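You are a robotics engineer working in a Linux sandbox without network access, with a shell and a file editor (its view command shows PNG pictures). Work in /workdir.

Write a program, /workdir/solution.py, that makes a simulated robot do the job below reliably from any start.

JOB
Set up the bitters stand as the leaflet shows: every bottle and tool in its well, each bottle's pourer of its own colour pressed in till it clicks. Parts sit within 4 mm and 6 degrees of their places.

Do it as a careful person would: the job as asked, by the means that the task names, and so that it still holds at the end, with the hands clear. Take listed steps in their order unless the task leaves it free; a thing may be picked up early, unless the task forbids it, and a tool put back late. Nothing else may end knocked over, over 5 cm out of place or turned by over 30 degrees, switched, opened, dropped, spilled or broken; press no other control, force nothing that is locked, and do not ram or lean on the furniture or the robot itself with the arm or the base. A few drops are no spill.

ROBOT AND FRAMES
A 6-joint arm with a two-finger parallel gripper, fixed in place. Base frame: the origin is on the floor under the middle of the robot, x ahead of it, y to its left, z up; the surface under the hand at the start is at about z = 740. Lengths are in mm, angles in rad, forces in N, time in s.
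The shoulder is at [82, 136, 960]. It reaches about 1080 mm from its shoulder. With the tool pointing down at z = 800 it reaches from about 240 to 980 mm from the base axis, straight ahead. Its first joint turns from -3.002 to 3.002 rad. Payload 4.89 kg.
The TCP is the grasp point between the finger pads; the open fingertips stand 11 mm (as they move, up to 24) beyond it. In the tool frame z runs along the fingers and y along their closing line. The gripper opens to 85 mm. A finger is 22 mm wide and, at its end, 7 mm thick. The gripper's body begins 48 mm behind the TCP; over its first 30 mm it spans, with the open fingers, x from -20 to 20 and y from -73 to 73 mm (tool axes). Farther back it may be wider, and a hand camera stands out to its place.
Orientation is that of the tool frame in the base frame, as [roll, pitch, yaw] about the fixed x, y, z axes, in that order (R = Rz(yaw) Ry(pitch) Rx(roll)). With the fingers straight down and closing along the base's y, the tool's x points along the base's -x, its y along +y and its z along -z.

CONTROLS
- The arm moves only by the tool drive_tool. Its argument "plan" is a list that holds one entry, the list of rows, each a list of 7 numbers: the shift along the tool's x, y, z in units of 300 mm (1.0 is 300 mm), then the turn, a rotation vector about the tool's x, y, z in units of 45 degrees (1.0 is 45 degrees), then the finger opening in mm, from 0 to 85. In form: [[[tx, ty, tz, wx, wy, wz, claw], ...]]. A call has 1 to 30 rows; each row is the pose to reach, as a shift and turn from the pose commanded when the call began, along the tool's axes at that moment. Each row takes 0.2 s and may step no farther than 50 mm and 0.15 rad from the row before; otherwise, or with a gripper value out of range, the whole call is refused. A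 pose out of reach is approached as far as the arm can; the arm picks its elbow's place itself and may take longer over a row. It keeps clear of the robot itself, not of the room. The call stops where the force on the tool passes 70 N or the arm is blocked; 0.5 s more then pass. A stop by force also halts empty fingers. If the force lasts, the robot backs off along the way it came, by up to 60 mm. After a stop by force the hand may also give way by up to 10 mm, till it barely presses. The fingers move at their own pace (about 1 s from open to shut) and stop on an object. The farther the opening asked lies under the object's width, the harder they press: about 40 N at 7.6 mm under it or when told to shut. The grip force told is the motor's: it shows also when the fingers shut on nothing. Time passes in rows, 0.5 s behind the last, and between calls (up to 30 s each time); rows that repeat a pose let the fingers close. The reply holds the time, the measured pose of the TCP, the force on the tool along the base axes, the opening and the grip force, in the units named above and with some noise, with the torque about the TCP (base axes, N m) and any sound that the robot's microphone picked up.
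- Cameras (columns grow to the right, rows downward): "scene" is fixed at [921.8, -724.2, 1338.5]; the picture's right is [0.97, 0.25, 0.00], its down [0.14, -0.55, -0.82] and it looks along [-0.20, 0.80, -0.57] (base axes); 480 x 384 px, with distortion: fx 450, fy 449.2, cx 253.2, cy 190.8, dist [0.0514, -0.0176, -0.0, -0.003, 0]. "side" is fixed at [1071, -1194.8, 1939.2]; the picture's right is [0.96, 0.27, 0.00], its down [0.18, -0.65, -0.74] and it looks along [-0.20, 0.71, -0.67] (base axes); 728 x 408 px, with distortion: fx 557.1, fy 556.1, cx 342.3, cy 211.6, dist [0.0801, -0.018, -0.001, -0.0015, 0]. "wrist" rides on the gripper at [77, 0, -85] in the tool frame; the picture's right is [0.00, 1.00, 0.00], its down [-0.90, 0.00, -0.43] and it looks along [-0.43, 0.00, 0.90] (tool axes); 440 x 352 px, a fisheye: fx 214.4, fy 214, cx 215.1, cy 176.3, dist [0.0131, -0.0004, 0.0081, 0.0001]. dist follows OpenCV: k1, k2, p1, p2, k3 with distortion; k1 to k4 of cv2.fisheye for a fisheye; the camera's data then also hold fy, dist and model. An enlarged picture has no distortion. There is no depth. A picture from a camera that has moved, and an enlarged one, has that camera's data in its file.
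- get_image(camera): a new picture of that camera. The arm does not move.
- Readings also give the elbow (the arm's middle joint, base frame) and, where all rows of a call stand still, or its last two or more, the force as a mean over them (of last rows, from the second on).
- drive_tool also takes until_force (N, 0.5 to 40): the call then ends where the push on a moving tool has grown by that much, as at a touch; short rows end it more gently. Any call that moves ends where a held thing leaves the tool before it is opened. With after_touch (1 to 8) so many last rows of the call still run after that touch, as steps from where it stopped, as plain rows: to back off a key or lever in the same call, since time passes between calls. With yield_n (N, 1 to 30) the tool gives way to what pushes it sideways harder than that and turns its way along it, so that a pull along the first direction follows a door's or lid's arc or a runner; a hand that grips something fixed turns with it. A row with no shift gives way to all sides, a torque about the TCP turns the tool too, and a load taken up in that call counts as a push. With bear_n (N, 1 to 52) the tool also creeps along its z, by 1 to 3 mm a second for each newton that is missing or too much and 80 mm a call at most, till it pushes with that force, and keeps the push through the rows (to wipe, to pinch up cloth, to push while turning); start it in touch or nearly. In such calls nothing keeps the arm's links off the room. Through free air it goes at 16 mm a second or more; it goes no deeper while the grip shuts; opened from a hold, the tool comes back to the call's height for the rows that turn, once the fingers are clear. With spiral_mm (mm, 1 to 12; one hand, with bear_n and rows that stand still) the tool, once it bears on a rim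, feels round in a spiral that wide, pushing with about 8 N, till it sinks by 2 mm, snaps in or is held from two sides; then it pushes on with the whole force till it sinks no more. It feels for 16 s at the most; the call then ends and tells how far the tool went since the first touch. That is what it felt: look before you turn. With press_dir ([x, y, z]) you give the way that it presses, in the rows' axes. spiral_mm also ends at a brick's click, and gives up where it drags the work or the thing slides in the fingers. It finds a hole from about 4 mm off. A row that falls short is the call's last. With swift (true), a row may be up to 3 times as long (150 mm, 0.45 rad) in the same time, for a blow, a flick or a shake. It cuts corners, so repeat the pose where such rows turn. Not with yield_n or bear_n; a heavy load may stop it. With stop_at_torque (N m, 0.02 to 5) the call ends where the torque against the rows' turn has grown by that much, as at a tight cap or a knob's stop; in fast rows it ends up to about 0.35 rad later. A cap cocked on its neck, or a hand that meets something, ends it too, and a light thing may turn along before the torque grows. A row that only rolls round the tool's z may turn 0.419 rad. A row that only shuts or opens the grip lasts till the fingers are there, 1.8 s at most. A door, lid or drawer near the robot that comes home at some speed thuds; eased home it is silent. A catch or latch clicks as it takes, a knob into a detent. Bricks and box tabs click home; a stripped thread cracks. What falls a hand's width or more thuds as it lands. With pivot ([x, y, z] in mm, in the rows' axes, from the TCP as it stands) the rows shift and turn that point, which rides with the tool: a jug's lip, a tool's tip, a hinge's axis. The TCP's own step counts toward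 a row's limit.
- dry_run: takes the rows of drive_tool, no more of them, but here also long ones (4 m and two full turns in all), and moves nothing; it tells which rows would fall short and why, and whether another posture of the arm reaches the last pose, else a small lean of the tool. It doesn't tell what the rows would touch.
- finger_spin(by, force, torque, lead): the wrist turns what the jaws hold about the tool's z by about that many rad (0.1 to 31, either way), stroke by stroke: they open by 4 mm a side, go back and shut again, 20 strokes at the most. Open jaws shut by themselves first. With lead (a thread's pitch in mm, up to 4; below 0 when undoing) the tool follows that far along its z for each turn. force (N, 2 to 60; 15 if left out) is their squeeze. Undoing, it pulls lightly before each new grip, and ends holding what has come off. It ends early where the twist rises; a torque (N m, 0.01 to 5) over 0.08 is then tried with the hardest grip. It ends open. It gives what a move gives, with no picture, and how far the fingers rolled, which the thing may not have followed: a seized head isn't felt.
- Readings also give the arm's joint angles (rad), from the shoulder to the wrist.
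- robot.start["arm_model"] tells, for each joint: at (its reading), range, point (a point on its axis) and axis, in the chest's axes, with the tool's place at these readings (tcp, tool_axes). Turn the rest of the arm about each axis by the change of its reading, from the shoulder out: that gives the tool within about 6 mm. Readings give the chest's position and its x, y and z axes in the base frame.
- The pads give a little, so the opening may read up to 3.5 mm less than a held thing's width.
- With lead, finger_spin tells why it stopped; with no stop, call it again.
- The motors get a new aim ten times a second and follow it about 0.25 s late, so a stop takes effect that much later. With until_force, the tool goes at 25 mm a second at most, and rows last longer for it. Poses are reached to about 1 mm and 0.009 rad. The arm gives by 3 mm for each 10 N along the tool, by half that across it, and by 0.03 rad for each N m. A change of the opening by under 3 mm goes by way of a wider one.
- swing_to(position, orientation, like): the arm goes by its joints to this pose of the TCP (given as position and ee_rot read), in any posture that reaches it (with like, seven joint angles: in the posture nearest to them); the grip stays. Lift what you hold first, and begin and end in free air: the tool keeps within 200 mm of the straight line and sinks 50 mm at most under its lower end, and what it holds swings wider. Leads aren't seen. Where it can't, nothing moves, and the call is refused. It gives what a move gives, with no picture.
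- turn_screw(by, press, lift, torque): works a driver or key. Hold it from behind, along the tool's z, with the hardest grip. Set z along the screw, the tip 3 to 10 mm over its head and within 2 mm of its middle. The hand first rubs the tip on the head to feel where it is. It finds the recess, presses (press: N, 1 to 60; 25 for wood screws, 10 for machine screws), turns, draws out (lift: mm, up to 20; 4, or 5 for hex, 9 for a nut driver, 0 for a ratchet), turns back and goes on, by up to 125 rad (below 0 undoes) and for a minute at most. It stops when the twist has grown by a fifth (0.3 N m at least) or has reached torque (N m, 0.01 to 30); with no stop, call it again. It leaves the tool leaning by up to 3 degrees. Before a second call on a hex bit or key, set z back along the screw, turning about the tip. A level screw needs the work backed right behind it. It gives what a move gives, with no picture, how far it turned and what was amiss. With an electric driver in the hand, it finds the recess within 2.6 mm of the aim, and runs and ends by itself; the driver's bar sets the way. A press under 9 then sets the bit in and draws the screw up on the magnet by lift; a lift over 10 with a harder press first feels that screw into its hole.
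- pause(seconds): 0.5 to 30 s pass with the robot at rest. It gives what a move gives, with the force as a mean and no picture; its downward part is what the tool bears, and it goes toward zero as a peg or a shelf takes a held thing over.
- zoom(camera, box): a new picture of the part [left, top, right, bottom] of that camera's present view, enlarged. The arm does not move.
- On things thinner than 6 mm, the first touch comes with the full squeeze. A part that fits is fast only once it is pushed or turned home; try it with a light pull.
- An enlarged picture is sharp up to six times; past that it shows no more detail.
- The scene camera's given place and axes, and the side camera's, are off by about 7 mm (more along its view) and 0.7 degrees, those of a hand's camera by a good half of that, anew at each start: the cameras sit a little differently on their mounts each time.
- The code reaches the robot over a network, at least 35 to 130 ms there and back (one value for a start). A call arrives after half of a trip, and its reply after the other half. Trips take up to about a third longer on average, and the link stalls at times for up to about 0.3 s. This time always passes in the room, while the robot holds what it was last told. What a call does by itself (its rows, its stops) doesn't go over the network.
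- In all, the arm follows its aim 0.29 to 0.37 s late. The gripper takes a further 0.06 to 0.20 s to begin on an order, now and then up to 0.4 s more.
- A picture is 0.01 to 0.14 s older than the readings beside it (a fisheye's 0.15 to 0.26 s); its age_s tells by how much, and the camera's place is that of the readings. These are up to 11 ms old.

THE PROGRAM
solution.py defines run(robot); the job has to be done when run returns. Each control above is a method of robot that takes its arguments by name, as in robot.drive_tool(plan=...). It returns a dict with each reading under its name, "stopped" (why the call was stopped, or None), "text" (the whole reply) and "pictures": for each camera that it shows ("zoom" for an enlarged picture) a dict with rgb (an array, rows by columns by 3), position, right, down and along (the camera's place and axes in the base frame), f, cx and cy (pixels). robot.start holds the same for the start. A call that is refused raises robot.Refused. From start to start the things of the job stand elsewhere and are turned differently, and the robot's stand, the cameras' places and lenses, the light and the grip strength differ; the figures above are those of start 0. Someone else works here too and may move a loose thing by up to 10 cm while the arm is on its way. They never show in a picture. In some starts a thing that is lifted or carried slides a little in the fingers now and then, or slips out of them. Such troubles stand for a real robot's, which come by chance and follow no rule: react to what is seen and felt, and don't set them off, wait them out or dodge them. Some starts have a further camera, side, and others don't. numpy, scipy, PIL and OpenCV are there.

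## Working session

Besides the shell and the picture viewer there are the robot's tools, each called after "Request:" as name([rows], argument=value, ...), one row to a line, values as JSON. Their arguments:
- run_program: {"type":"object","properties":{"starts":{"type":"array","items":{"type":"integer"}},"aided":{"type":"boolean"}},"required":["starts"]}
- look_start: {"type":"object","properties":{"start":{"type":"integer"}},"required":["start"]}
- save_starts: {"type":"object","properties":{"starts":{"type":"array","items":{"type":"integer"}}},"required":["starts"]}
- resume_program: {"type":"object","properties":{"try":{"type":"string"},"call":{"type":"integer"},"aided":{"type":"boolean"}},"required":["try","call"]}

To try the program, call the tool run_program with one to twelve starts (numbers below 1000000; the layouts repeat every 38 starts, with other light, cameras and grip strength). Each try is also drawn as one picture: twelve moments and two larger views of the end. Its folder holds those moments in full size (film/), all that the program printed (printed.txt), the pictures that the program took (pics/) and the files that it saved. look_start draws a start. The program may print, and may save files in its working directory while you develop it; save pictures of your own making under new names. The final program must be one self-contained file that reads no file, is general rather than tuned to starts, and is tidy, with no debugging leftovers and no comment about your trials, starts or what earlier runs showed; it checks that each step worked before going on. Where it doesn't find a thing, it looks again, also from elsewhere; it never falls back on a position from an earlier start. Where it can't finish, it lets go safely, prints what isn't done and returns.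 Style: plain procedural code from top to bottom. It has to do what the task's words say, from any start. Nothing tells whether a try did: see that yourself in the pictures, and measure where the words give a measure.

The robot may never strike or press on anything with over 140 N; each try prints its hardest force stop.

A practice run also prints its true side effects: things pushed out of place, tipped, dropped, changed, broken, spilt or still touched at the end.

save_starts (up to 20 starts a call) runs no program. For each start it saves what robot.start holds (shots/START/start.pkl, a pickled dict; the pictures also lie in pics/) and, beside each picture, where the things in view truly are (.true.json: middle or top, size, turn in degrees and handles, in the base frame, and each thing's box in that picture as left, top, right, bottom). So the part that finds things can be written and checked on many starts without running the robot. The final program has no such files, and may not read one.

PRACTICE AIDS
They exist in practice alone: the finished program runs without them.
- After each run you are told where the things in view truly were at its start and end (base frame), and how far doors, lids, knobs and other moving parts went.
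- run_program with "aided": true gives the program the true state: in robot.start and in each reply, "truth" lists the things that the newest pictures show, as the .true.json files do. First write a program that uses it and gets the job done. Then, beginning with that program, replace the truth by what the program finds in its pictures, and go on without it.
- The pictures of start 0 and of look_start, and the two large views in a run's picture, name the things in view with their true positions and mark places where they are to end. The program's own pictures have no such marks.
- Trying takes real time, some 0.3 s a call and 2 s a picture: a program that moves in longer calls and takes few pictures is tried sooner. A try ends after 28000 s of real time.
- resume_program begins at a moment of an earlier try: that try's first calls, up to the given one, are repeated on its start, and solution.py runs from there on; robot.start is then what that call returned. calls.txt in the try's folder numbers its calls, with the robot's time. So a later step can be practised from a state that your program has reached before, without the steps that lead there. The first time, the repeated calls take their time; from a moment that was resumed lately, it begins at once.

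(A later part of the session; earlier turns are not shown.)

```bash
cd /workdir && cat src/g_job.py dev/aid.py
```

```text
# ---------------------------------------------------------------- keeping track of things

def look(job, camera, points=None, border=0.0):
    """A list with a new picture, enlarged on the points if there are any; empty if the camera cannot show them."""
    if camera not in job["mounts"]:
        return []
    view = picture(job, camera) if points is None else close_up(job, camera, points, border)
    return [sort_colours(view, job["world"])] if view else []


def survey(job, enlarged=False):
    """Pictures of the whole table from all round the stand, and on request enlarged ones of the stand."""
    views, target = [], points_of("stand", job["world"]["stand"])
    poses = survey_poses(job["world"]["stand"])
    if poses and gap(job["tcp"], poses[-1])[1] < gap(job["tcp"], poses[0])[1]:
        poses.reverse()
    for k, T in enumerate(poses):
        travel(job, T)
        for camera in ("wrist", "scene") if k in (0, len(poses) - 1) else ("wrist",):
            views += look(job, camera) + (look(job, camera, target, 40) if enlarged else [])
    return views


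def locate_fixed(name, views, world, middle, span):
    """Searches for the stand, the block or the leaflet. Returns its pose and the share of outline confirmed."""
    others = solids_but(world, name)
    T = find_fixed(name, views, [] if name == "stand" else others, middle, span)[1]
    return fit_edges(name, T, views, others, (20, 20, 1e-3, 1e-5, 1e-5, 0.1), (14, 10, 7, 5, 3, 2))


def find_stand(job):
    """Finds the stand and learns from it how the cameras sit. Returns the pictures taken, or None."""
    world = job["world"]
    views = [sort_colours(make_view(job, camera, shot), {}) for camera, shot in job["lenses"].items()]
    drive(job, [shifted(job["aim"], max(0, TABLE + 315 - job["aim"][2, 3]) * UP)])
    for bearing in (0.0, -0.5, 0.5, 0.0):
        guesses = [find_fixed("stand", [view], [], (650, 0), 450) for view in views]
        world["stand"] = max((T for _, T in guesses), key=lambda T: sum(
            score ** 2 for score, other in guesses if gap(T, other)[0] < 60 and gap(T, other)[1] < 0.2))
        job["mounts"] = {camera: np.eye(4) for camera in job["lenses"]}
        views = survey(job, enlarged=True)
        by_hand, by_scene = ([view for view in views if view["camera"] == camera] for camera in ("wrist", "scene"))
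        stand = find_fixed("stand", by_hand, [], world["stand"][:3, 3], 60)[1]
        if by_scene:
            seen = find_fixed("stand", by_scene, [], stand[:3, 3], 70)[1]
            ways = [unit(apply(inverse(by_scene[0]["pose"]) @ T, STAND_HEIGHT * UP)) for T in (seen, stand)]
            job["mounts"]["scene"] = pose(turn=turn_between(*ways))
        world["stand"], shares = calibrate(stand, [view for view in views if "model" not in view], job["mounts"])
        if shares.get("wrist", 0) > 0.7:
            job["mounts"] = {camera: job["mounts"][camera] for camera in shares if shares[camera] > 0.6}
            return [sort_colours(dict(view, pose=view["given"] @ job["mounts"][view["camera"]]), world)
                    for view in views if view["camera"] in job["mounts"]]
        world.clear()
        job["mounts"] = {camera: np.eye(4) for camera in job["lenses"]}
        travel(job, tool_pose((600 * np.cos(bearing), 600 * np.sin(bearing), TABLE + 400), bearing + np.pi))
        views = [view for camera in job["lenses"] for view in look(job, camera)]
    return None


def take_stock(job):
    """Finds everything on the table. Returns whether the stand is there."""
    world, views = job["world"], find_stand(job)
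    if views is None:
        return False
    for name in ("leaflet", "block"):
        T, share = locate_fixed(name, views, world, world["stand"][:3, 3], 450)
        if share > (0.25 if name == "leaflet" else 0.5):
            world[name] = T
    scores = search_parts(PARTS, [sort_colours(view, world) for view in views], world)
    for name in PARTS:
        if name in world and scores[name] < 0.55 and not examine(job, name):
            search_again(job, [name])
    job["ground"] = [T[:3, 3] for name, T in world.items() if name != "leaflet"]
    job["ground"] += list(apply(world["stand"], grid((-155, 155), (-80, 80), 0)))
    return True


def search_again(job, names):
    """Searches the whole table for parts that are not where they were."""
    views = survey(job)
    check_fixed(job, views)
    search_parts(set(names) | set(check_parts(job, views)), views, job["world"])


def check_fixed(job, views):
    """Follows the stand, the block and the leaflet, with what stands in them, if they have been moved."""
    world = job["world"]
    for name in [name for name in world if name not in PARTS]:
        share = fit_edges(name, world[name], views, solids_but(world, name), (1, 1, 1e-3, 1e-5, 1e-5, 0.005), (3, 2))[1]
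        if share < 0.45:
            T, better = locate_fixed(name, views, world, world[name][:3, 3], 130)
            if better > max(0.55, share + 0.2):
                body, change = solids_of(name, world[name])[0], T @ inverse(world[name])
                for other in [name] + [part for part in PARTS if part in world and part != job["held"]]:
                    if other == name or distance(body, world[other][None, :3, 3] * [1, 1, 0] + (TABLE + 9) * UP)[0] < 0:
                        world[other] = change @ world[other]


def check_parts(job, views):
    """The loose parts that the views do not show where they were."""
    world, lost = job["world"], []
    for name in PARTS:
        if name in world and name != job["held"] and name not in job["seated"]:
            score = likeness(name, middle_of(name, world[name]), views, world)
            here = score(world[name])
            best, T = climb(lambda T: np.nan_to_num(score(T)), world[name], [slide((8, 0, 0)), slide((0, 8, 0))], 2)
            if here < 0.25 or gap(T, world[name])[0] > 10 and best > here + 0.15:
                lost.append(name)
    return lost


def watch(job):
    """Looks round for things that have been moved and finds them again. Returns whether there were any."""
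    world, before = job["world"], dict(job["world"])
    views = look(job, "wrist") + look(job, "scene")
    check_fixed(job, views)
    lost = check_parts(job, views)
    if lost:
        scores = search_parts(lost, views, world)
        if min(scores.values()) < 0.55 and not job["held"]:
            search_again(job, lost)
    return any(gap(before[name], world[name])[0] > 6 for name in before)


def study(job, name, views):
    """Adds a close picture of a part to the views and measures it anew. Returns whether its pose is sure."""
    world = job["world"]
    views += look(job, "wrist", points_of(name, world[name]), 20)
    sureness, T = measure(name, middle_of(name, world[name]), views[-3:], world)
    if sureness > 0.4:
        world[name] = T
    return sureness > (0.7 if len(views) < 2 else 0.5) and (len(views) > 1 or lean(T) < 0.01)


def change_viewpoint(job, name, views):
    target = points_of(name, job["world"][name])
    ways = [unit(target.mean(0) - view["pose"][:3, 3]) for view in views]
    return any(travel(job, T) for T in itertools.islice(viewpoints(job, name, target, ways), 6))


def examine(job, name, views=None):
    """Looks at a part from up to three sides. Returns whether it is there."""
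    views = [] if views is None else views
    while len(views) < 3:
        count = len(views)
        if change_viewpoint(job, name, views) and study(job, name, views):
            return True
        if len(views) == count:
            break
    return False


def is_on_seat(name, world):
    if name not in world or host_of(name) not in world:
        return False
    return lean(world[name]) < 0.06 and gap(world[name], seat_of(name, world))[0] < 3.5


def spout_error(name, world):
    return wrap(heading(world["stand"]) - heading(world[name]))


# ---------------------------------------------------------------- handling a part

def reach_for(job, name, choose):
    """Brings the hand above a part and measures it from there. choose(sure) gives a plan as plan_move does.
    Returns the plan that holds now (or None), and whether the part has been seen well."""
    views, sure, stay = [], False, None
    for _ in range(8):
        plan = choose(sure)
        if sure and (plan is None or stay is job["aim"] and all(np.less(gap(above(plan[1]), stay), (30, 0.3)))):
            return plan, True
        if not (plan and (sure or not views) and ready_hand(job, plan)):
            if len(views) > 3 or not change_viewpoint(job, name, views):
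                break
        stay, before = job["aim"], job["world"][name]
        watch(job)
        if gap(before, job["world"][name])[0] > 6:
            views, sure = [], False
        elif stay is job["aim"]:
            sure = study(job, name, views)
    return None, False


def ready_hand(job, plan):
    if not travel(job, above(plan[1])):
        return False
    set_claw(job, plan[3])
    return True


def rise(job):
    drive(job, [above(job["aim"])], step=20, rest=3)


def grip(job, name, plan):
    """Comes down on a part and shuts the fingers on it. Returns whether they hold it; if not, the hand is clear."""
    _, tool, width, opening = plan
    drive(job, [above(tool)], rest=1)
    set_claw(job, opening)
    for height in (32, 0):
        goal = shifted(tool, height * UP)
        if drive(job, [goal], step=12, until_force=8) and gap(job["tcp"], goal)[0] > 3:
            rise(job)
            return False
        settle(job, goal, tip_reach(width) * UP, 0.8 if opening > width + 12 else 0.4)
    set_claw(job, 0)
    if not -5 < job["width"] - width < 7 or job["width"] < 3:
        let_go(job, opening)
        return False
    held = inverse(job["tcp"]) @ job["world"][name]
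    job["held"], job["origin"] = name, job["world"][name]
    job["pinch"] = apply(inverse(job["world"][name]) @ tool, (tip_reach(width) - 6) * UP)
    job["in_hand"] = shifted(held, (0, -apply(held, job["pinch"])[1], 0))
    return True


def let_go(job, opening):
    """Opens the fingers and takes the hand up."""
    if job["held"] and job["width"] > 3:
        job["world"][job["held"]] = job["tcp"] @ job["in_hand"]
    job["held"] = None
    set_claw(job, min(opening, 85))
    rise(job)


def check_hold(job, also=()):
    """Measures how the part lies in the fingers now. Returns the picture, or nothing if the part is gone."""
    name, world = job["held"], job["world"]
    if job["width"] < 3:
        return []
    world[name] = job["tcp"] @ job["in_hand"]
    views = look(job, "wrist", np.vstack([points_of(name, world[name]), *also]), 12)
    sureness, T = fit_held(name, views, world, job["tcp"], job["pinch"])
    if sureness < 0.5 or gap(T, world[name])[0] > 3:
        both = views + look(job, "scene", points_of(name, world[name]), 25)
        sureness, T = fit_held(name, views, {**world, name: fit_held(name, both, world, job["tcp"], job["pinch"])[1]},
                               job["tcp"], job["pinch"])
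    if sureness > 0.3:
        world[name], job["in_hand"] = T, inverse(job["tcp"]) @ T
    return views


def carry(job, seats, depth):
    """Takes the held part to just over one of the seats(), which is depth deep. Returns that seat, or None."""
    name, world, seat = job["held"], job["world"], None
    host = host_of(name)
    for _ in range(5):
        views = check_hold(job, [] if seat is None or not depth else [circle(*seat[:2, 3], seat[2, 3] + depth, 30, 8)[0]])
        if not views:
            return None
        there = seat is not None and np.linalg.norm((world[name] - seat)[:2, 3]) < 25
        moved_meanwhile = watch(job) if seat is None or depth else False
        if there and depth and not moved_meanwhile:
            world[host] = fit_edges(host, world[host], views, solids_but(world, host), (1, 1, 0.1, 1e-5, 1e-5, 1e-4),
                                    (2.5, 1.5, 1, 0.8))[0]
        seat = plan_release(name, job["in_hand"], job["width"], seats(), world, job["tcp"])[1]
        if seat is None:
            return None
        goal = shifted(seat, (depth + 22) * UP) @ inverse(job["in_hand"])
        if there and not moved_meanwhile and all(np.less(gap(goal, job["tcp"]), (30, 0.3))):
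            return seat
        if not travel(job, goal):
            seat = None
    return None


def lower(job, seat, force, beyond=3.0, **options):
    """Takes the held part straight down to the seat's height till it is stopped. Returns how much is left."""
    left = (job["tcp"] @ job["in_hand"] - seat)[2, 3]
    drive(job, [shifted(job["aim"], -(left + beyond) * UP)], step=5, until_force=force, **options)
    return (job["tcp"] @ job["in_hand"] - seat)[2, 3]


def insert(job, seat, depth):
    """Lowers the held part into its well or neck, feeling round if it meets the rim. Returns whether it is in."""
    offsets = [np.zeros(3)] + [point for radius in (1.4, 2.8) for point in circle(0, 0, 0, radius, 2)[0][::2]]
    for count, offset in enumerate(offsets):
        start = shifted(seat, offset + (depth + 3) * UP) @ inverse(job["in_hand"])
        if count:
            drive(job, [shifted(job["aim"], (start[2, 3] - job["tcp"][2, 3] + 1) * UP)], rest=1)
        if count % 4 == 1:
            check_hold(job)
            start = shifted(seat, offset + (depth + 3) * UP) @ inverse(job["in_hand"])
        drive(job, [start], step=10, rest=1)
        settle(job, start, job["in_hand"][:3, 3], 0.35)
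        left = lower(job, seat, 4)
        if job["width"] < 3:
            return False
        if left < depth - 5:
            if left > 3:
                lower(job, seat, 9, yield_n=2)
            return True
    return False


def press(job, name):
    """Presses a pourer, held by its collar, into the neck till it clicks."""
    seat = seat_of(name, job["world"])
    for force in (12, 16):
        if any("snap" in sound or "click" in sound for sound in job["heard"]):
            break
        lower(job, seat, force, beyond=2 + 0.7 * force)
    if any("snap" in sound or "click" in sound for sound in job["heard"]):
        job["clicked"].add(name)


def move_part(job, name, plan, seats, depth):
    """Picks a part up by the plan and sets it on one of the seats(). Returns whether all went as planned."""
    world = job["world"]
    if not grip(job, name, plan):
        return False
    width, job["heard"] = job["width"], []
    rise(job)
    seat = carry(job, seats, depth)
    done = seat is not None and (insert(job, seat, depth) if depth else lower(job, seat, 3, beyond=5) < 5)
    if done and depth and kind_of(name) == "pourer":
        if width > 25:
            press(job, name)
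        elif job["heard"]:
            job["clicked"].add(name)
    if not done and job["width"] > 3:
        put_back(job)
    slipped = job["width"] < 3
    let_go(job, width + 11)
    if slipped:
        job["robot"].pause(seconds=2)
        search_again(job, [name])
    elif done and depth:
        world[name] = pose(seat[:3, 3], (0, 0, heading(world[name])))
    return done


def put_back(job):
    """Sets the held part down on a free spot, or else where it was."""
    name, world, origin = job["held"], job["world"], job["origin"]
    rise(job)
    spots = seats_aside(name, {**world, name: origin}, job["ground"]) + [(5, origin)]
    seat = plan_release(name, job["in_hand"], job["width"], spots, world, job["tcp"])[1]
    seat = origin if seat is None else seat
    if travel(job, shifted(seat, 30 * UP) @ inverse(job["in_hand"])):
        lower(job, seat, 3, beyond=5)


def plan_twist(name, world, near):
    """A plan as from plan_move for turning a pourer in its bottle and pressing it."""
    (firm, loose), T = surroundings(world, name), world[name]
    error = spout_error(name, world)
    options = [(cost + 0.5 * gap(tool, near)[1], tool) for cost, tool, width in grips_on(name, T) if width == 30]
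    for share in (1, 0.5, 0.25):
        for cost, tool in sorted(options, key=lambda option: option[0])[:120]:
            sweep = [T @ pose(turn=(0, 0, part * share * error)) @ inverse(T) @ tool for part in np.linspace(0, 1, 7)]
            rolls = [angles_for(step, 1) for step in sweep]
            if all(q is not None for q in rolls) and np.abs(np.diff([q[5] for q in rolls])).max() < 1:
                if all(crowding(step, 30, 42, firm, loose) < np.inf for step in sweep):
                    return share * error, tool, 30, 42
    return None


def twist_and_press(job, name):
    """Turns a pourer that stands in its bottle till the spout points as in the leaflet, and presses it home."""
    world = job["world"]
    plan, _ = reach_for(job, name, lambda sure: plan_twist(name, world, job["tcp"]))
    if plan and is_on_seat(name, world) and grip(job, name, plan):
        T, job["heard"] = job["tcp"] @ job["in_hand"], []
        count = int(abs(plan[0]) / 0.1) + 1
        drive(job, [T @ pose(turn=(0, 0, plan[0] * (k + 1) / count)) @ inverse(T) @ job["aim"] for k in range(count)],
              stop_at_torque=0.6)
        if name not in job["clicked"]:
            press(job, name)
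            job["presses"][name] = job["presses"].get(name, 0) + 1
        let_go(job, 42)
        world[name] = pose(T[:3, 3], (0, 0, heading(world[name])))


def make_room(job, name):
    """Puts aside a loose neighbour that keeps the hand from a part."""
    world = job["world"]
    aside = seats_aside(name, world, job["ground"])
    neighbours = sorted((other for other in PARTS if other in world and other != name and not is_on_seat(other, world)),
                        key=lambda other: gap(world[other], world[name])[0])[:3]
    for left_out in [[other] for other in neighbours] + [neighbours[:2], neighbours]:
        without = {other: T for other, T in world.items() if other not in left_out}
        if left_out and any(plan_move(name, seats, without, job["tcp"]) for seats in (seats_for(name, world), aside)):
            for other in left_out:
                spots = seats_aside(other, world, job["ground"], shunned=world[name][:3, 3])
                plan, _ = reach_for(job, other, lambda sure: plan_move(other, spots, world, job["tcp"]))
                if plan:
                    move_part(job, other, plan, lambda: spots, 0)
                    return


def fetch(job, name):
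    """One move of a part: to its seat if the hand can hold it for that, else first to a free spot."""
    world, way = job["world"], {}

    def choose(sure):
        way["aside"] = None
        plan = plan_move(name, seats_for(name, world), world, job["tcp"])
        if sure and (plan is None or plan[0] > 9):
            if "spots" not in way or gap(way["from"], world[name])[1] > 0.3 and lean(world[name]) > 0.1:
                way["spots"], way["from"] = seats_aside(name, world, job["ground"]), world[name]
            other = plan_move(name, way["spots"], world, job["tcp"])
            if other and (plan is None or other[0] < plan[0] - 3):
                plan, way["aside"] = other, way["spots"]
        return plan
    plan, seen = reach_for(job, name, choose)
    if not seen:
        search_again(job, [name])
    elif is_on_seat(name, world):
        return
    elif plan is None:
        make_room(job, name)
    elif way["aside"]:
        move_part(job, name, plan, lambda: way["aside"], 0)
    else:
        depth = PLUG if kind_of(name) == "pourer" else STAND_HEIGHT - WELL_FLOOR
        move_part(job, name, plan, lambda: seats_for(name, world), depth)


def confirm_seated(job, name):
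    """Looks whether a part sits in its place; a pourer must also have clicked and point the leaflet's way."""
    world, views = job["world"], []
    for attempt in range(2):
        sure = examine(job, name, views) if attempt else study(job, name, views)
        pointing = kind_of(name) != "pourer" or abs(spout_error(name, world)) < (0.06 if attempt else 0.04)
        if sure and is_on_seat(name, world) and pointing:
            return kind_of(name) != "pourer" or name in job["clicked"] or job["presses"].get(name, 0) > 1
    if not sure:
        world[name] = shifted(world[name], 4 * UP)
    return False


def set_up(job, name):
    """Gets one part into its place, whatever it takes. Returns whether it is there."""
    world = job["world"]
    for _ in range(8):
        if name not in world:
            search_again(job, [name])
        if name not in world or host_of(name) not in job["seated"] | {"stand"}:
            return False
        if is_on_seat(name, world) and confirm_seated(job, name):
            return True
        if is_on_seat(name, world) and kind_of(name) == "pourer":
            twist_and_press(job, name)
        else:
            fetch(job, name)
    return False


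def review(job):
    """Looks at the whole stand once more and strikes off the parts that are not in their places."""
    world = job["world"]
    views = [view for view in survey(job, enlarged=True) if "model" not in view]
    check_fixed(job, views)
    for name in [name for name in ORDER if name in job["seated"]]:
        sureness, T = measure(name, middle_of(name, world[name]), views, world, rough=True)
        if sureness < 0.45 or not is_on_seat(name, {**world, name: T}):
            if not (examine(job, name) and is_on_seat(name, world)):
                job["seated"].discard(name)
                job["clicked"].discard(name)
                search_again(job, [name])


def run(robot):
    job = begin(robot)
    if not take_stock(job):
        print("Not done: the stand was not found.")
        return
    for _ in range(3):
        for name in ORDER:
            try:
                if name not in job["seated"] and set_up(job, name):
                    job["seated"].add(name)
            except robot.Refused:
                job["aim"] = job["tcp"]
                if job["held"]:
                    put_back(job)
                let_go(job, job["width"] + 11)
        review(job)
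        if len(job["seated"]) == len(ORDER):
            print("Done: all parts are in their places.")
            return
    print("Not done:", ", ".join(name for name in ORDER if name not in job["seated"]))


# ---- development only
import pickle, time as _time, traceback as _tb
_N={'bitters stand':'stand','thimble measure':'thimble','citrus mister':'mister','wooden muddler':'muddler','bitters leaflet':'leaflet','pourer block':'block'}
LOG=[]; TRUTH={}; JOB={}; CALLS=[0]
def _note(r):
    for t in r.get('truth') or []:
        n=_N.get(t['name'],t['name'].replace('small ',''))
        if n in PARTS or n in ('stand','block','leaflet'): TRUTH[n]=t
    return r
class Spy:
    def __init__(s,r): s.r=r; s.start=_note(r.start); s.Refused=r.Refused
    def __getattr__(s,k):
        f=getattr(s.r,k)
        def g(**kw):
            CALLS[0]+=1
            try: r=_note(f(**kw))
            except s.Refused as e: _say('REFUSED',k,e); raise
            if k=='drive_tool':
                h=[x for x in r['text'].splitlines() if x.startswith('heard')]
                if r['stopped'] or h: _say('   ~',str(r['stopped'])[:60],h,np.round(r['position'],1),r['force'],'w',r['gripper_width'])
            return r
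        return g
_F=open('trace.txt','w'); _T0=_time.time()
def _say(*a):
    j=JOB.get('job'); print(f"[{CALLS[0]} {j['reply']['t'] if j else 0:.0f}s r{_time.time()-_T0:.0f}]",*a,file=_F,flush=True)
def _err(n,T):
    s=f"{n} {T[:3,3].round(1)} lean {np.degrees(lean(T)):.1f} yaw {np.degrees(heading(T)):.0f}"
    if n in TRUTH:
        t=TRUTH[n]; s+=f" err {(apply(T,(0,0,t['size'][2]/2))-t['centre']).round(1)} tilt {t['tilt']}"+(f" yaw {t['yaw']}" if 'pourer' in n else '')
    return s
def _wrap(name,after=None,before=None):
    f=globals()[name]
    def g(*a,**k):
        if before: _say(name,'>',before(*a))
        r=f(*a,**k)
        if after:
            m=after(r,*a)
            if m is not None: _say(name,m)
        return r
    globals()[name]=g
def _keep(r,job,camera,*a):
    for v in r:
        d={k:x for k,x in v.items() if k not in('lab','shades','rgb')}; d['png']=cv2.imencode('.png',v['rgb'])[1]
        LOG.append(dict(d,call=CALLS[0],truth=dict(TRUTH),world=dict(job['world']),held=job['held'],pinch=job.get('pinch'),width=job['width']))
np.set_printoptions(suppress=True,linewidth=200)
_wrap('begin',lambda r,*a:JOB.update(job=r))
_wrap('look',_keep)
_wrap('calibrate',lambda r,*a:f"{_err('stand',r[0])} { {k:round(float(v),2) for k,v in r[1].items()} }")
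_wrap('locate_fixed',lambda r,n,*a:f"{_err(n,r[0])} {r[1]:.2f}")
_wrap('search_parts',lambda r,names,v,w:''.join(f"\n      {r[n]:.2f} {_err(n,w[n]) if n in w else n}" for n in r))
_wrap('check_parts',lambda r,*a:r or None)
_wrap('measure',lambda r,n,p,v,w:None if len(v)>4 or any('model' in x for x in v) else f"{len(v)}v {r[0]:.2f} {_err(n,r[1])}")
_wrap('fit_held',lambda r,n,v,w,*a:f"{len(v)}v {r[0]:.2f} {_err(n,r[1])} change {(r[1]-w[n])[:3,3].round(1)}")
_wrap('grip',lambda r,job,n,p:f"{r} w{job['width']} tcp err {(job['tcp']-p[1])[:3,3].round(1)}",lambda job,n,p:f"{n} cost {p[0]:.1f} w{p[2]} open {p[3]} tilt {180-np.degrees(lean(p[1])):.0f}")
_wrap('lower',lambda r,job,seat,*a:f"left {r:.1f} xy {(job['tcp']@job['in_hand']-seat)[:2,3].round(1)} F {job['force']} M {job['reply']['ft_torque']}")
_wrap('travel',lambda r,job,g:None if r else 'FAILED')
_wrap('carry',lambda r,*a:'NONE' if r is None else r[:3,3].round(1))
for _n in ('search_again','make_room','twist_and_press','fetch','examine'): _wrap(_n,None,lambda job,n,*a:n)
for _n in ('put_back','review'): _wrap(_n,None,lambda job:'')
for _n in ('set_up','confirm_seated'): _wrap(_n,lambda r,job,n:f"{n} {r}")
_run=run
def run(robot):
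    try: _run(Spy(robot))
    except Exception: _say(_tb.format_exc()); print(_tb.format_exc()[-600:])
    _say('END'); print('calls',CALLS[0],'pictures',len(LOG),'real',round(_time.time()-_T0))
    pickle.dump(LOG,open('log.pkl','wb'))
```

```bash
cd /workdir && cat src/c_colours.py
```

```text
# ---------------------------------------------------------------- finding things by colour

HUES = {"orange": (4, 25, 0.3), "vivid": (4, 27, 0.68), "wood": (25, 64, 0.17), "gold": (37, 58, 0.42),
        "green": (100, 140, 0.2), "blue": (207, 240, 0.24), "purple": (252, 296, 0.2)}  # degrees, least saturation
SHADES = tuple(HUES) + ("white", "black", "any")


def ramp(values, low, high):
    return np.clip((values - low) / (high - low), 0, 1)


def grid(xs, ys, z):
    return np.stack(np.meshgrid(xs, ys, [z], indexing="ij"), -1).reshape(-1, 3).astype(float)


def in_sight(view, points, solids):
    """The points' pixels, and which of them the view shows."""
    pixels = project(view, points)
    seen = in_frame(view, pixels)
    if view.get("model") == "fisheye":
        seen &= np.linalg.norm(pixels - [view["cx"], view["cy"]], axis=1) < 1.05 * view["f"]
    seen[seen] = first_hit(solids + view["robot"], view["pose"][:3, 3], points[seen]) > 0.995
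    return pixels, seen


def table_grey(view, world):
    """The bare table's colour in a view, which is the reference for its cast and brightness."""
    tones = view["rgb"][::6, ::6].reshape(-1, 3)
    if "stand" in world:
        points = apply(world["stand"], grid(np.arange(-400, 400, 7), np.arange(-260, 260, 7), 0.5))
        points = points[np.min([distance(solids_of(name, T)[0], points) for name, T in world.items()], 0) < 70]
        pixels, seen = in_sight(view, points, solids_but(world))
        if seen.sum() > 40:
            tones = sample(view["rgb"], pixels[seen])
    tones = tones[tones.min(1) >= min(25, np.median(tones.min(1)))] + 1.0
    cast = np.median(tones / tones[:, 1:2], 0)
    plain = np.abs(tones / tones[:, 1:2] - cast).max(1)
    return np.clip(cast, 0.8, 1.3) * np.percentile(tones[plain <= np.percentile(plain, 70), 1], 55)


def sort_colours(view, world):
    """Gives the view a map of how much each pixel has of each of SHADES."""
    grey = table_grey(view, world)
    hue, saturation, value = cv2.split(cv2.cvtColor((view["rgb"] / grey).astype(np.float32), cv2.COLOR_RGB2HSV))
    burnt = ramp(view["rgb"][..., 0].astype(np.float32), 235, 252)
    hue -= 7 * burnt * (hue < 70)
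    maps = [ramp(hue, low - 2, low + 2) * ramp(-hue, -high - 2, -high + 2) * ramp(saturation - least, -0.07, 0.05)
            * ramp(value, 0.2, 0.3) for low, high, least in HUES.values()]
    room = np.clip(255 / grey[1] - 1, 0.04, 0.26)
    maps.append(ramp(view["rgb"][..., 1] / grey[1], 1 + 0.35 * room, 1 + 0.85 * room) * ramp(-saturation, -0.24, -0.16))
    view["shades"] = np.stack(maps + [ramp(-value, -0.5, -0.3), np.ones_like(value)], -1).astype(np.float32)
    return view


def shades_at(views, points, solids):
    """The mean of SHADES at each point over the views that show it."""
    total, count = np.zeros((len(points), len(SHADES)), np.float32), np.full(len(points), 0.3)
    for view in views:
        pixels, seen = in_sight(view, points, solids)
        total[seen] += sample(view["shades"], pixels[seen])
        count += seen
    return total / count[:, None]


def marks_of(name):
    """What shows where on a fixed thing: a list of (points in its own frame, shade, weight)."""
    def ring(x, y, z):
        return joined(border(x, y, z, 20))[0]
    if name == "stand":
        labels = [(grid(WELLS[colour + " bottle"][0] + np.arange(-24, 25, 12), (-8, 4), STAND_HEIGHT), colour, 0.2)
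                  for colour in COLOURS[1:]]
        return labels + [(ring(147, 72, STAND_HEIGHT), "wood", 0.7), (ring(165, 90, STAND_HEIGHT), "wood", -0.7)]
    if name == "block":
        return [(np.vstack([ring(54, 54, BLOCK_HEIGHT), ring(15, 15, BLOCK_HEIGHT)]), "white", 1.0),
                (ring(68, 68, BLOCK_HEIGHT), "white", -0.8), (grid((-35, 35), (-35, 35), BLOCK_HEIGHT), "white", -0.3)]
    face = solids_of(name, np.eye(4))[0][1] @ pose((0, -3, 0), (np.pi / 2, 0, 0))
    inside = np.vstack([grid(np.arange(-200, 201, 40), (-142, -120, 125), 0), grid((-200, 200), (-70, 0, 70), 0)])
    outside = np.vstack([grid(np.arange(-200, 201, 40), [162], 0), grid((-222, 222), (-140, -70, 0, 70, 140), 0)])
    return [(apply(face, inside), "white", 1.0), (apply(face, inside), "wood", 0.5), (apply(face, outside), "white", -0.5),
            (grid(np.arange(-200, 201, 40), [-108], 0), "white", -0.6)]


def climb(score, T, moves, rounds=4):
    """Improves a pose by trying the moves (functions of a pose and a step) with ever smaller steps."""
    best = score(T)
    for step in 0.5 ** np.arange(rounds):
        for _ in range(6):
            before = best
            for move in moves:
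                for trial in (move(T, step), move(T, -step)):
                    value = score(trial)
                    if value > best:
                        best, T = value, trial
                        break
            if best == before:
                break
    return best, T


def slide(way):
    return lambda T, step: shifted(T, step * np.array(way, float))


def swivel(turn, height=0.0):
    """A move that turns a thing about a point of its axis; turn is in the base frame."""
    def move(T, step):
        pivot = apply(T, (0, 0, height))
        return pose(pivot, step * np.array(turn, float)) @ pose(-pivot) @ T
    return move


def find_fixed(name, views, solids, middle, span):
    """Finds the stand, the block or the leaflet within span of a place. Returns its score and pose."""
    marks, cell = marks_of(name), 12.0 if name == "leaflet" else 6.0
    edge = int(max(np.linalg.norm(points[:, :2], axis=1).max() for points, _, _ in marks) / cell) + 2
    steps = np.arange(-int(span / cell) - edge, int(span / cell) + edge + 1) * cell
    size, layers, options = len(steps) - 2 * edge, {}, []
    for z in {round(z) for points, _, _ in marks for z in points[:, 2]}:
        layer = shades_at(views, grid(middle[0] + steps, middle[1] + steps, TABLE + z + 1), solids)
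        layers[z] = layer.T.reshape(-1, len(steps), len(steps)).copy()
    for yaw in np.arange(0, 2 * np.pi, 0.09):
        votes = np.zeros((size, size), np.float32)
        for points, shade, weight in marks:
            for x, y, z in apply(pose(turn=(0, 0, yaw)), points):
                i, j = edge + round(x / cell), edge + round(y / cell)
                votes += layers[round(z)][SHADES.index(shade), i:i + size, j:j + size] * (weight / len(points))
        i, j = np.unravel_index(votes.argmax(), votes.shape)
        options.append((votes[i, j], (middle[0] + steps[edge + i], middle[1] + steps[edge + j], TABLE), yaw))
    _, place, yaw = max(options)
    return climb(lambda T: fixed_score(name, T, views, solids), pose(place, (0, 0, yaw)),
                 [slide((4, 0, 0)), slide((0, 4, 0)), swivel((0, 0, 0.03))], rounds=2)


def fixed_score(name, T, views, solids):
    marks = marks_of(name)
    shades = shades_at(views, apply(T, np.vstack([points for points, _, _ in marks])) + UP, solids)
    pieces = np.split(shades, np.cumsum([len(points) for points, _, _ in marks])[:-1])
    return sum(weight * piece[:, SHADES.index(shade)].mean() for piece, (_, shade, weight) in zip(pieces, marks))


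def shades_of(name):
    """The shade of each piece of a part's STACK, and which piece is the telling one."""
    colour = name.split()[0]
    return {"bottle": ([colour, colour], 0), "pourer": (["black", colour], 1), "thimble": (["orange"], 0),
            "mister": (["white", "gold"], 1), "muddler": (["orange", "orange"], 0)}[kind_of(name)]


def middle_of(name, T):
    return apply(T, (0, 0, MIDDLE[kind_of(name)]))


def lookalikes(name, shade, world):
    """The solids of other things that show a shade too."""
    solids = [box((WELLS[colour + " bottle"][0], -2, STAND_HEIGHT), (34, 13, 1)) for colour in COLOURS if colour == shade]
    names = [other for other in world if other != name and (
        other == "leaflet" or (other, shade) == ("block", "white") or other in PARTS and shade in shades_of(other)[0])]
    return moved(world["stand"], solids) + [solid for other in names for solid in solids_of(other, world[other])]


@functools.cache
def rims_of(kind):
    """Points on the two rims of each of a part's cylinders."""
    ring = np.array([(np.cos(a), np.sin(a), z) for z in (-1, 1) for a in np.arange(16) * np.pi / 8])
    return np.array([apply(T, ring * half) for _, T, half in solids_of(kind, np.eye(4))])


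def likeness(name, middle, views, world, size=56):
    """Returns a function that tells, from 0 to 1, how well the part at a pose near middle accounts for the
    colours in the views; it gives NaN where they would hardly show it."""
    (shades, telling), rims = shades_of(name), rims_of(kind_of(name))
    cell = 2 * {"pourer": 38, "thimble": 66, "mister": 110}.get(kind_of(name), 95) / size
    steps = (np.arange(size) - size / 2) * cell
    others, frames, tables = solids_but(world, name), [], []
    alike = {shade: lookalikes(name, shade, world) for shade in shades}
    for view in views:
        eye = view["pose"][:3, 3]
        facing = pose(eye, turn_between(UP, unit(middle - eye))) @ np.diag([1, 1, np.linalg.norm(middle - eye), 1])
        points = apply(facing, grid(steps, steps, 1))
        pixels, seen = in_sight(view, points, others)
        if seen.sum() < 50:
            continue
        found = dict(zip(SHADES, sample(view["shades"], pixels).T))
        glare = np.maximum(found["wood"], found["white"])
        table = np.zeros((len(rims) + 1, len(points), 3), np.float32)  # by cylinder: hits, what is due, area
        for piece, shade in enumerate(shades):
            fresh = np.isinf(first_hit(alike[shade], eye, points))
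            hit = found[shade] * (0.6 + 0.4 * found["vivid"] if name == "orange bottle" else 1)
            due = np.maximum(found[shade], 1 - 0.7 * glare) - 0.9 * found[shade] * ~fresh
            table[piece] = np.c_[hit * np.where(fresh, 1, 0.1), due, 1 + 0 * due] * (1 if shade == shades[telling] else 0.4)
            if piece == telling:
                clean = shade not in ("orange", "gold") or np.isinf(first_hit(solids_of("stand", world["stand"]), eye, points))
                table[-1, :, 1] = 0.6 * found[shade] * fresh * clean
        frames.append(np.linalg.inv(facing))
        tables.append(table * seen[:, None])
    if not tables:
        return lambda T: np.nan
    frames, tables, heights = np.array(frames), np.concatenate(tables, 1), rims[..., 2].mean(1)
    eyes = np.linalg.inv(frames)[:, :3, 3]

    def score(T):
        p = apply(T, rims.reshape(-1, 3)) @ frames[:, :3, :3].transpose(0, 2, 1) + frames[:, None, :3, 3]
        corners = (p[..., 1::-1] / p[..., 2:] / cell + size / 2).reshape(len(frames), len(rims), -1, 2)
        corners = np.ascontiguousarray(np.clip(corners, -500, 500) * 16, np.int32)
        labels = np.full((len(frames), size, size), len(rims), np.uint8)
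        for label, outlines, level in zip(labels, corners, (eyes - T[:3, 3]) @ T[:3, 2]):
            for piece in np.argsort(-np.abs(heights - level)):
                cv2.fillConvexPoly(label, cv2.convexHull(outlines[piece]), int(piece), shift=4)
        hits, due, area = tables[labels.ravel(), np.arange(labels.size)].sum(0)
        return hits / max(due, 0.4 * area) if area > 60 else np.nan
    return score


def floor_under(world, place):
    """The height of the stand, the block or the table at a place."""
    for name, height in (("stand", STAND_HEIGHT), ("block", BLOCK_HEIGHT)):
        if name in world and distance(solids_of(name, world[name])[0], np.array([[*place[:2], TABLE + 9]]))[0] < 0:
            return TABLE + height
    return TABLE


def standing(name, place, world, yaw=0.0):
    """The pose of a part that stands at a place: on whatever is there, or in the hole or neck that is there."""
    sockets = [(apply(world["stand"], (x, y, WELL_FLOOR)), radius - STACK[kind_of(name)][0][2] + 5)
               for x, y, radius in WELLS.values() if radius > STACK[kind_of(name)][0][2]]
    if kind_of(name) == "pourer":
        sockets = [(apply(T, (0, 0, 125 - PLUG)), 7) for other, T in world.items()
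                   if kind_of(other) == "bottle" and lean(T) < 0.1] + sockets
        if "block" in world:
            sockets += [(hole, 9) for hole in apply(world["block"], grid((-35, 35), (-35, 35), BLOCK_HEIGHT - PLUG))]
    heights = [socket[2] for socket, reach in sockets if np.linalg.norm(socket[:2] - place[:2]) < reach]
    return pose((place[0], place[1], (heights + [floor_under(world, place)])[0]), (0, 0, yaw))


def fallen(name, place, world):
    """Poses of a part that lies or leans with its middle over a place."""
    kind = kind_of(name)
    widest = max(radius for _, _, radius in STACK[kind])
    rests = [(0.65, 22), (1.17, 16), (1.75, 15)] if kind == "pourer" else [(np.pi / 2, widest)]
    return [pose((place[0], place[1], floor_under(world, place) + height), (0, 0, yaw))
            @ pose(turn=(0, tilt, 0)) @ pose((0, 0, -MIDDLE[kind]))
            for tilt, height in rests for yaw in np.arange(0, 2 * np.pi, np.pi / 6)]
```

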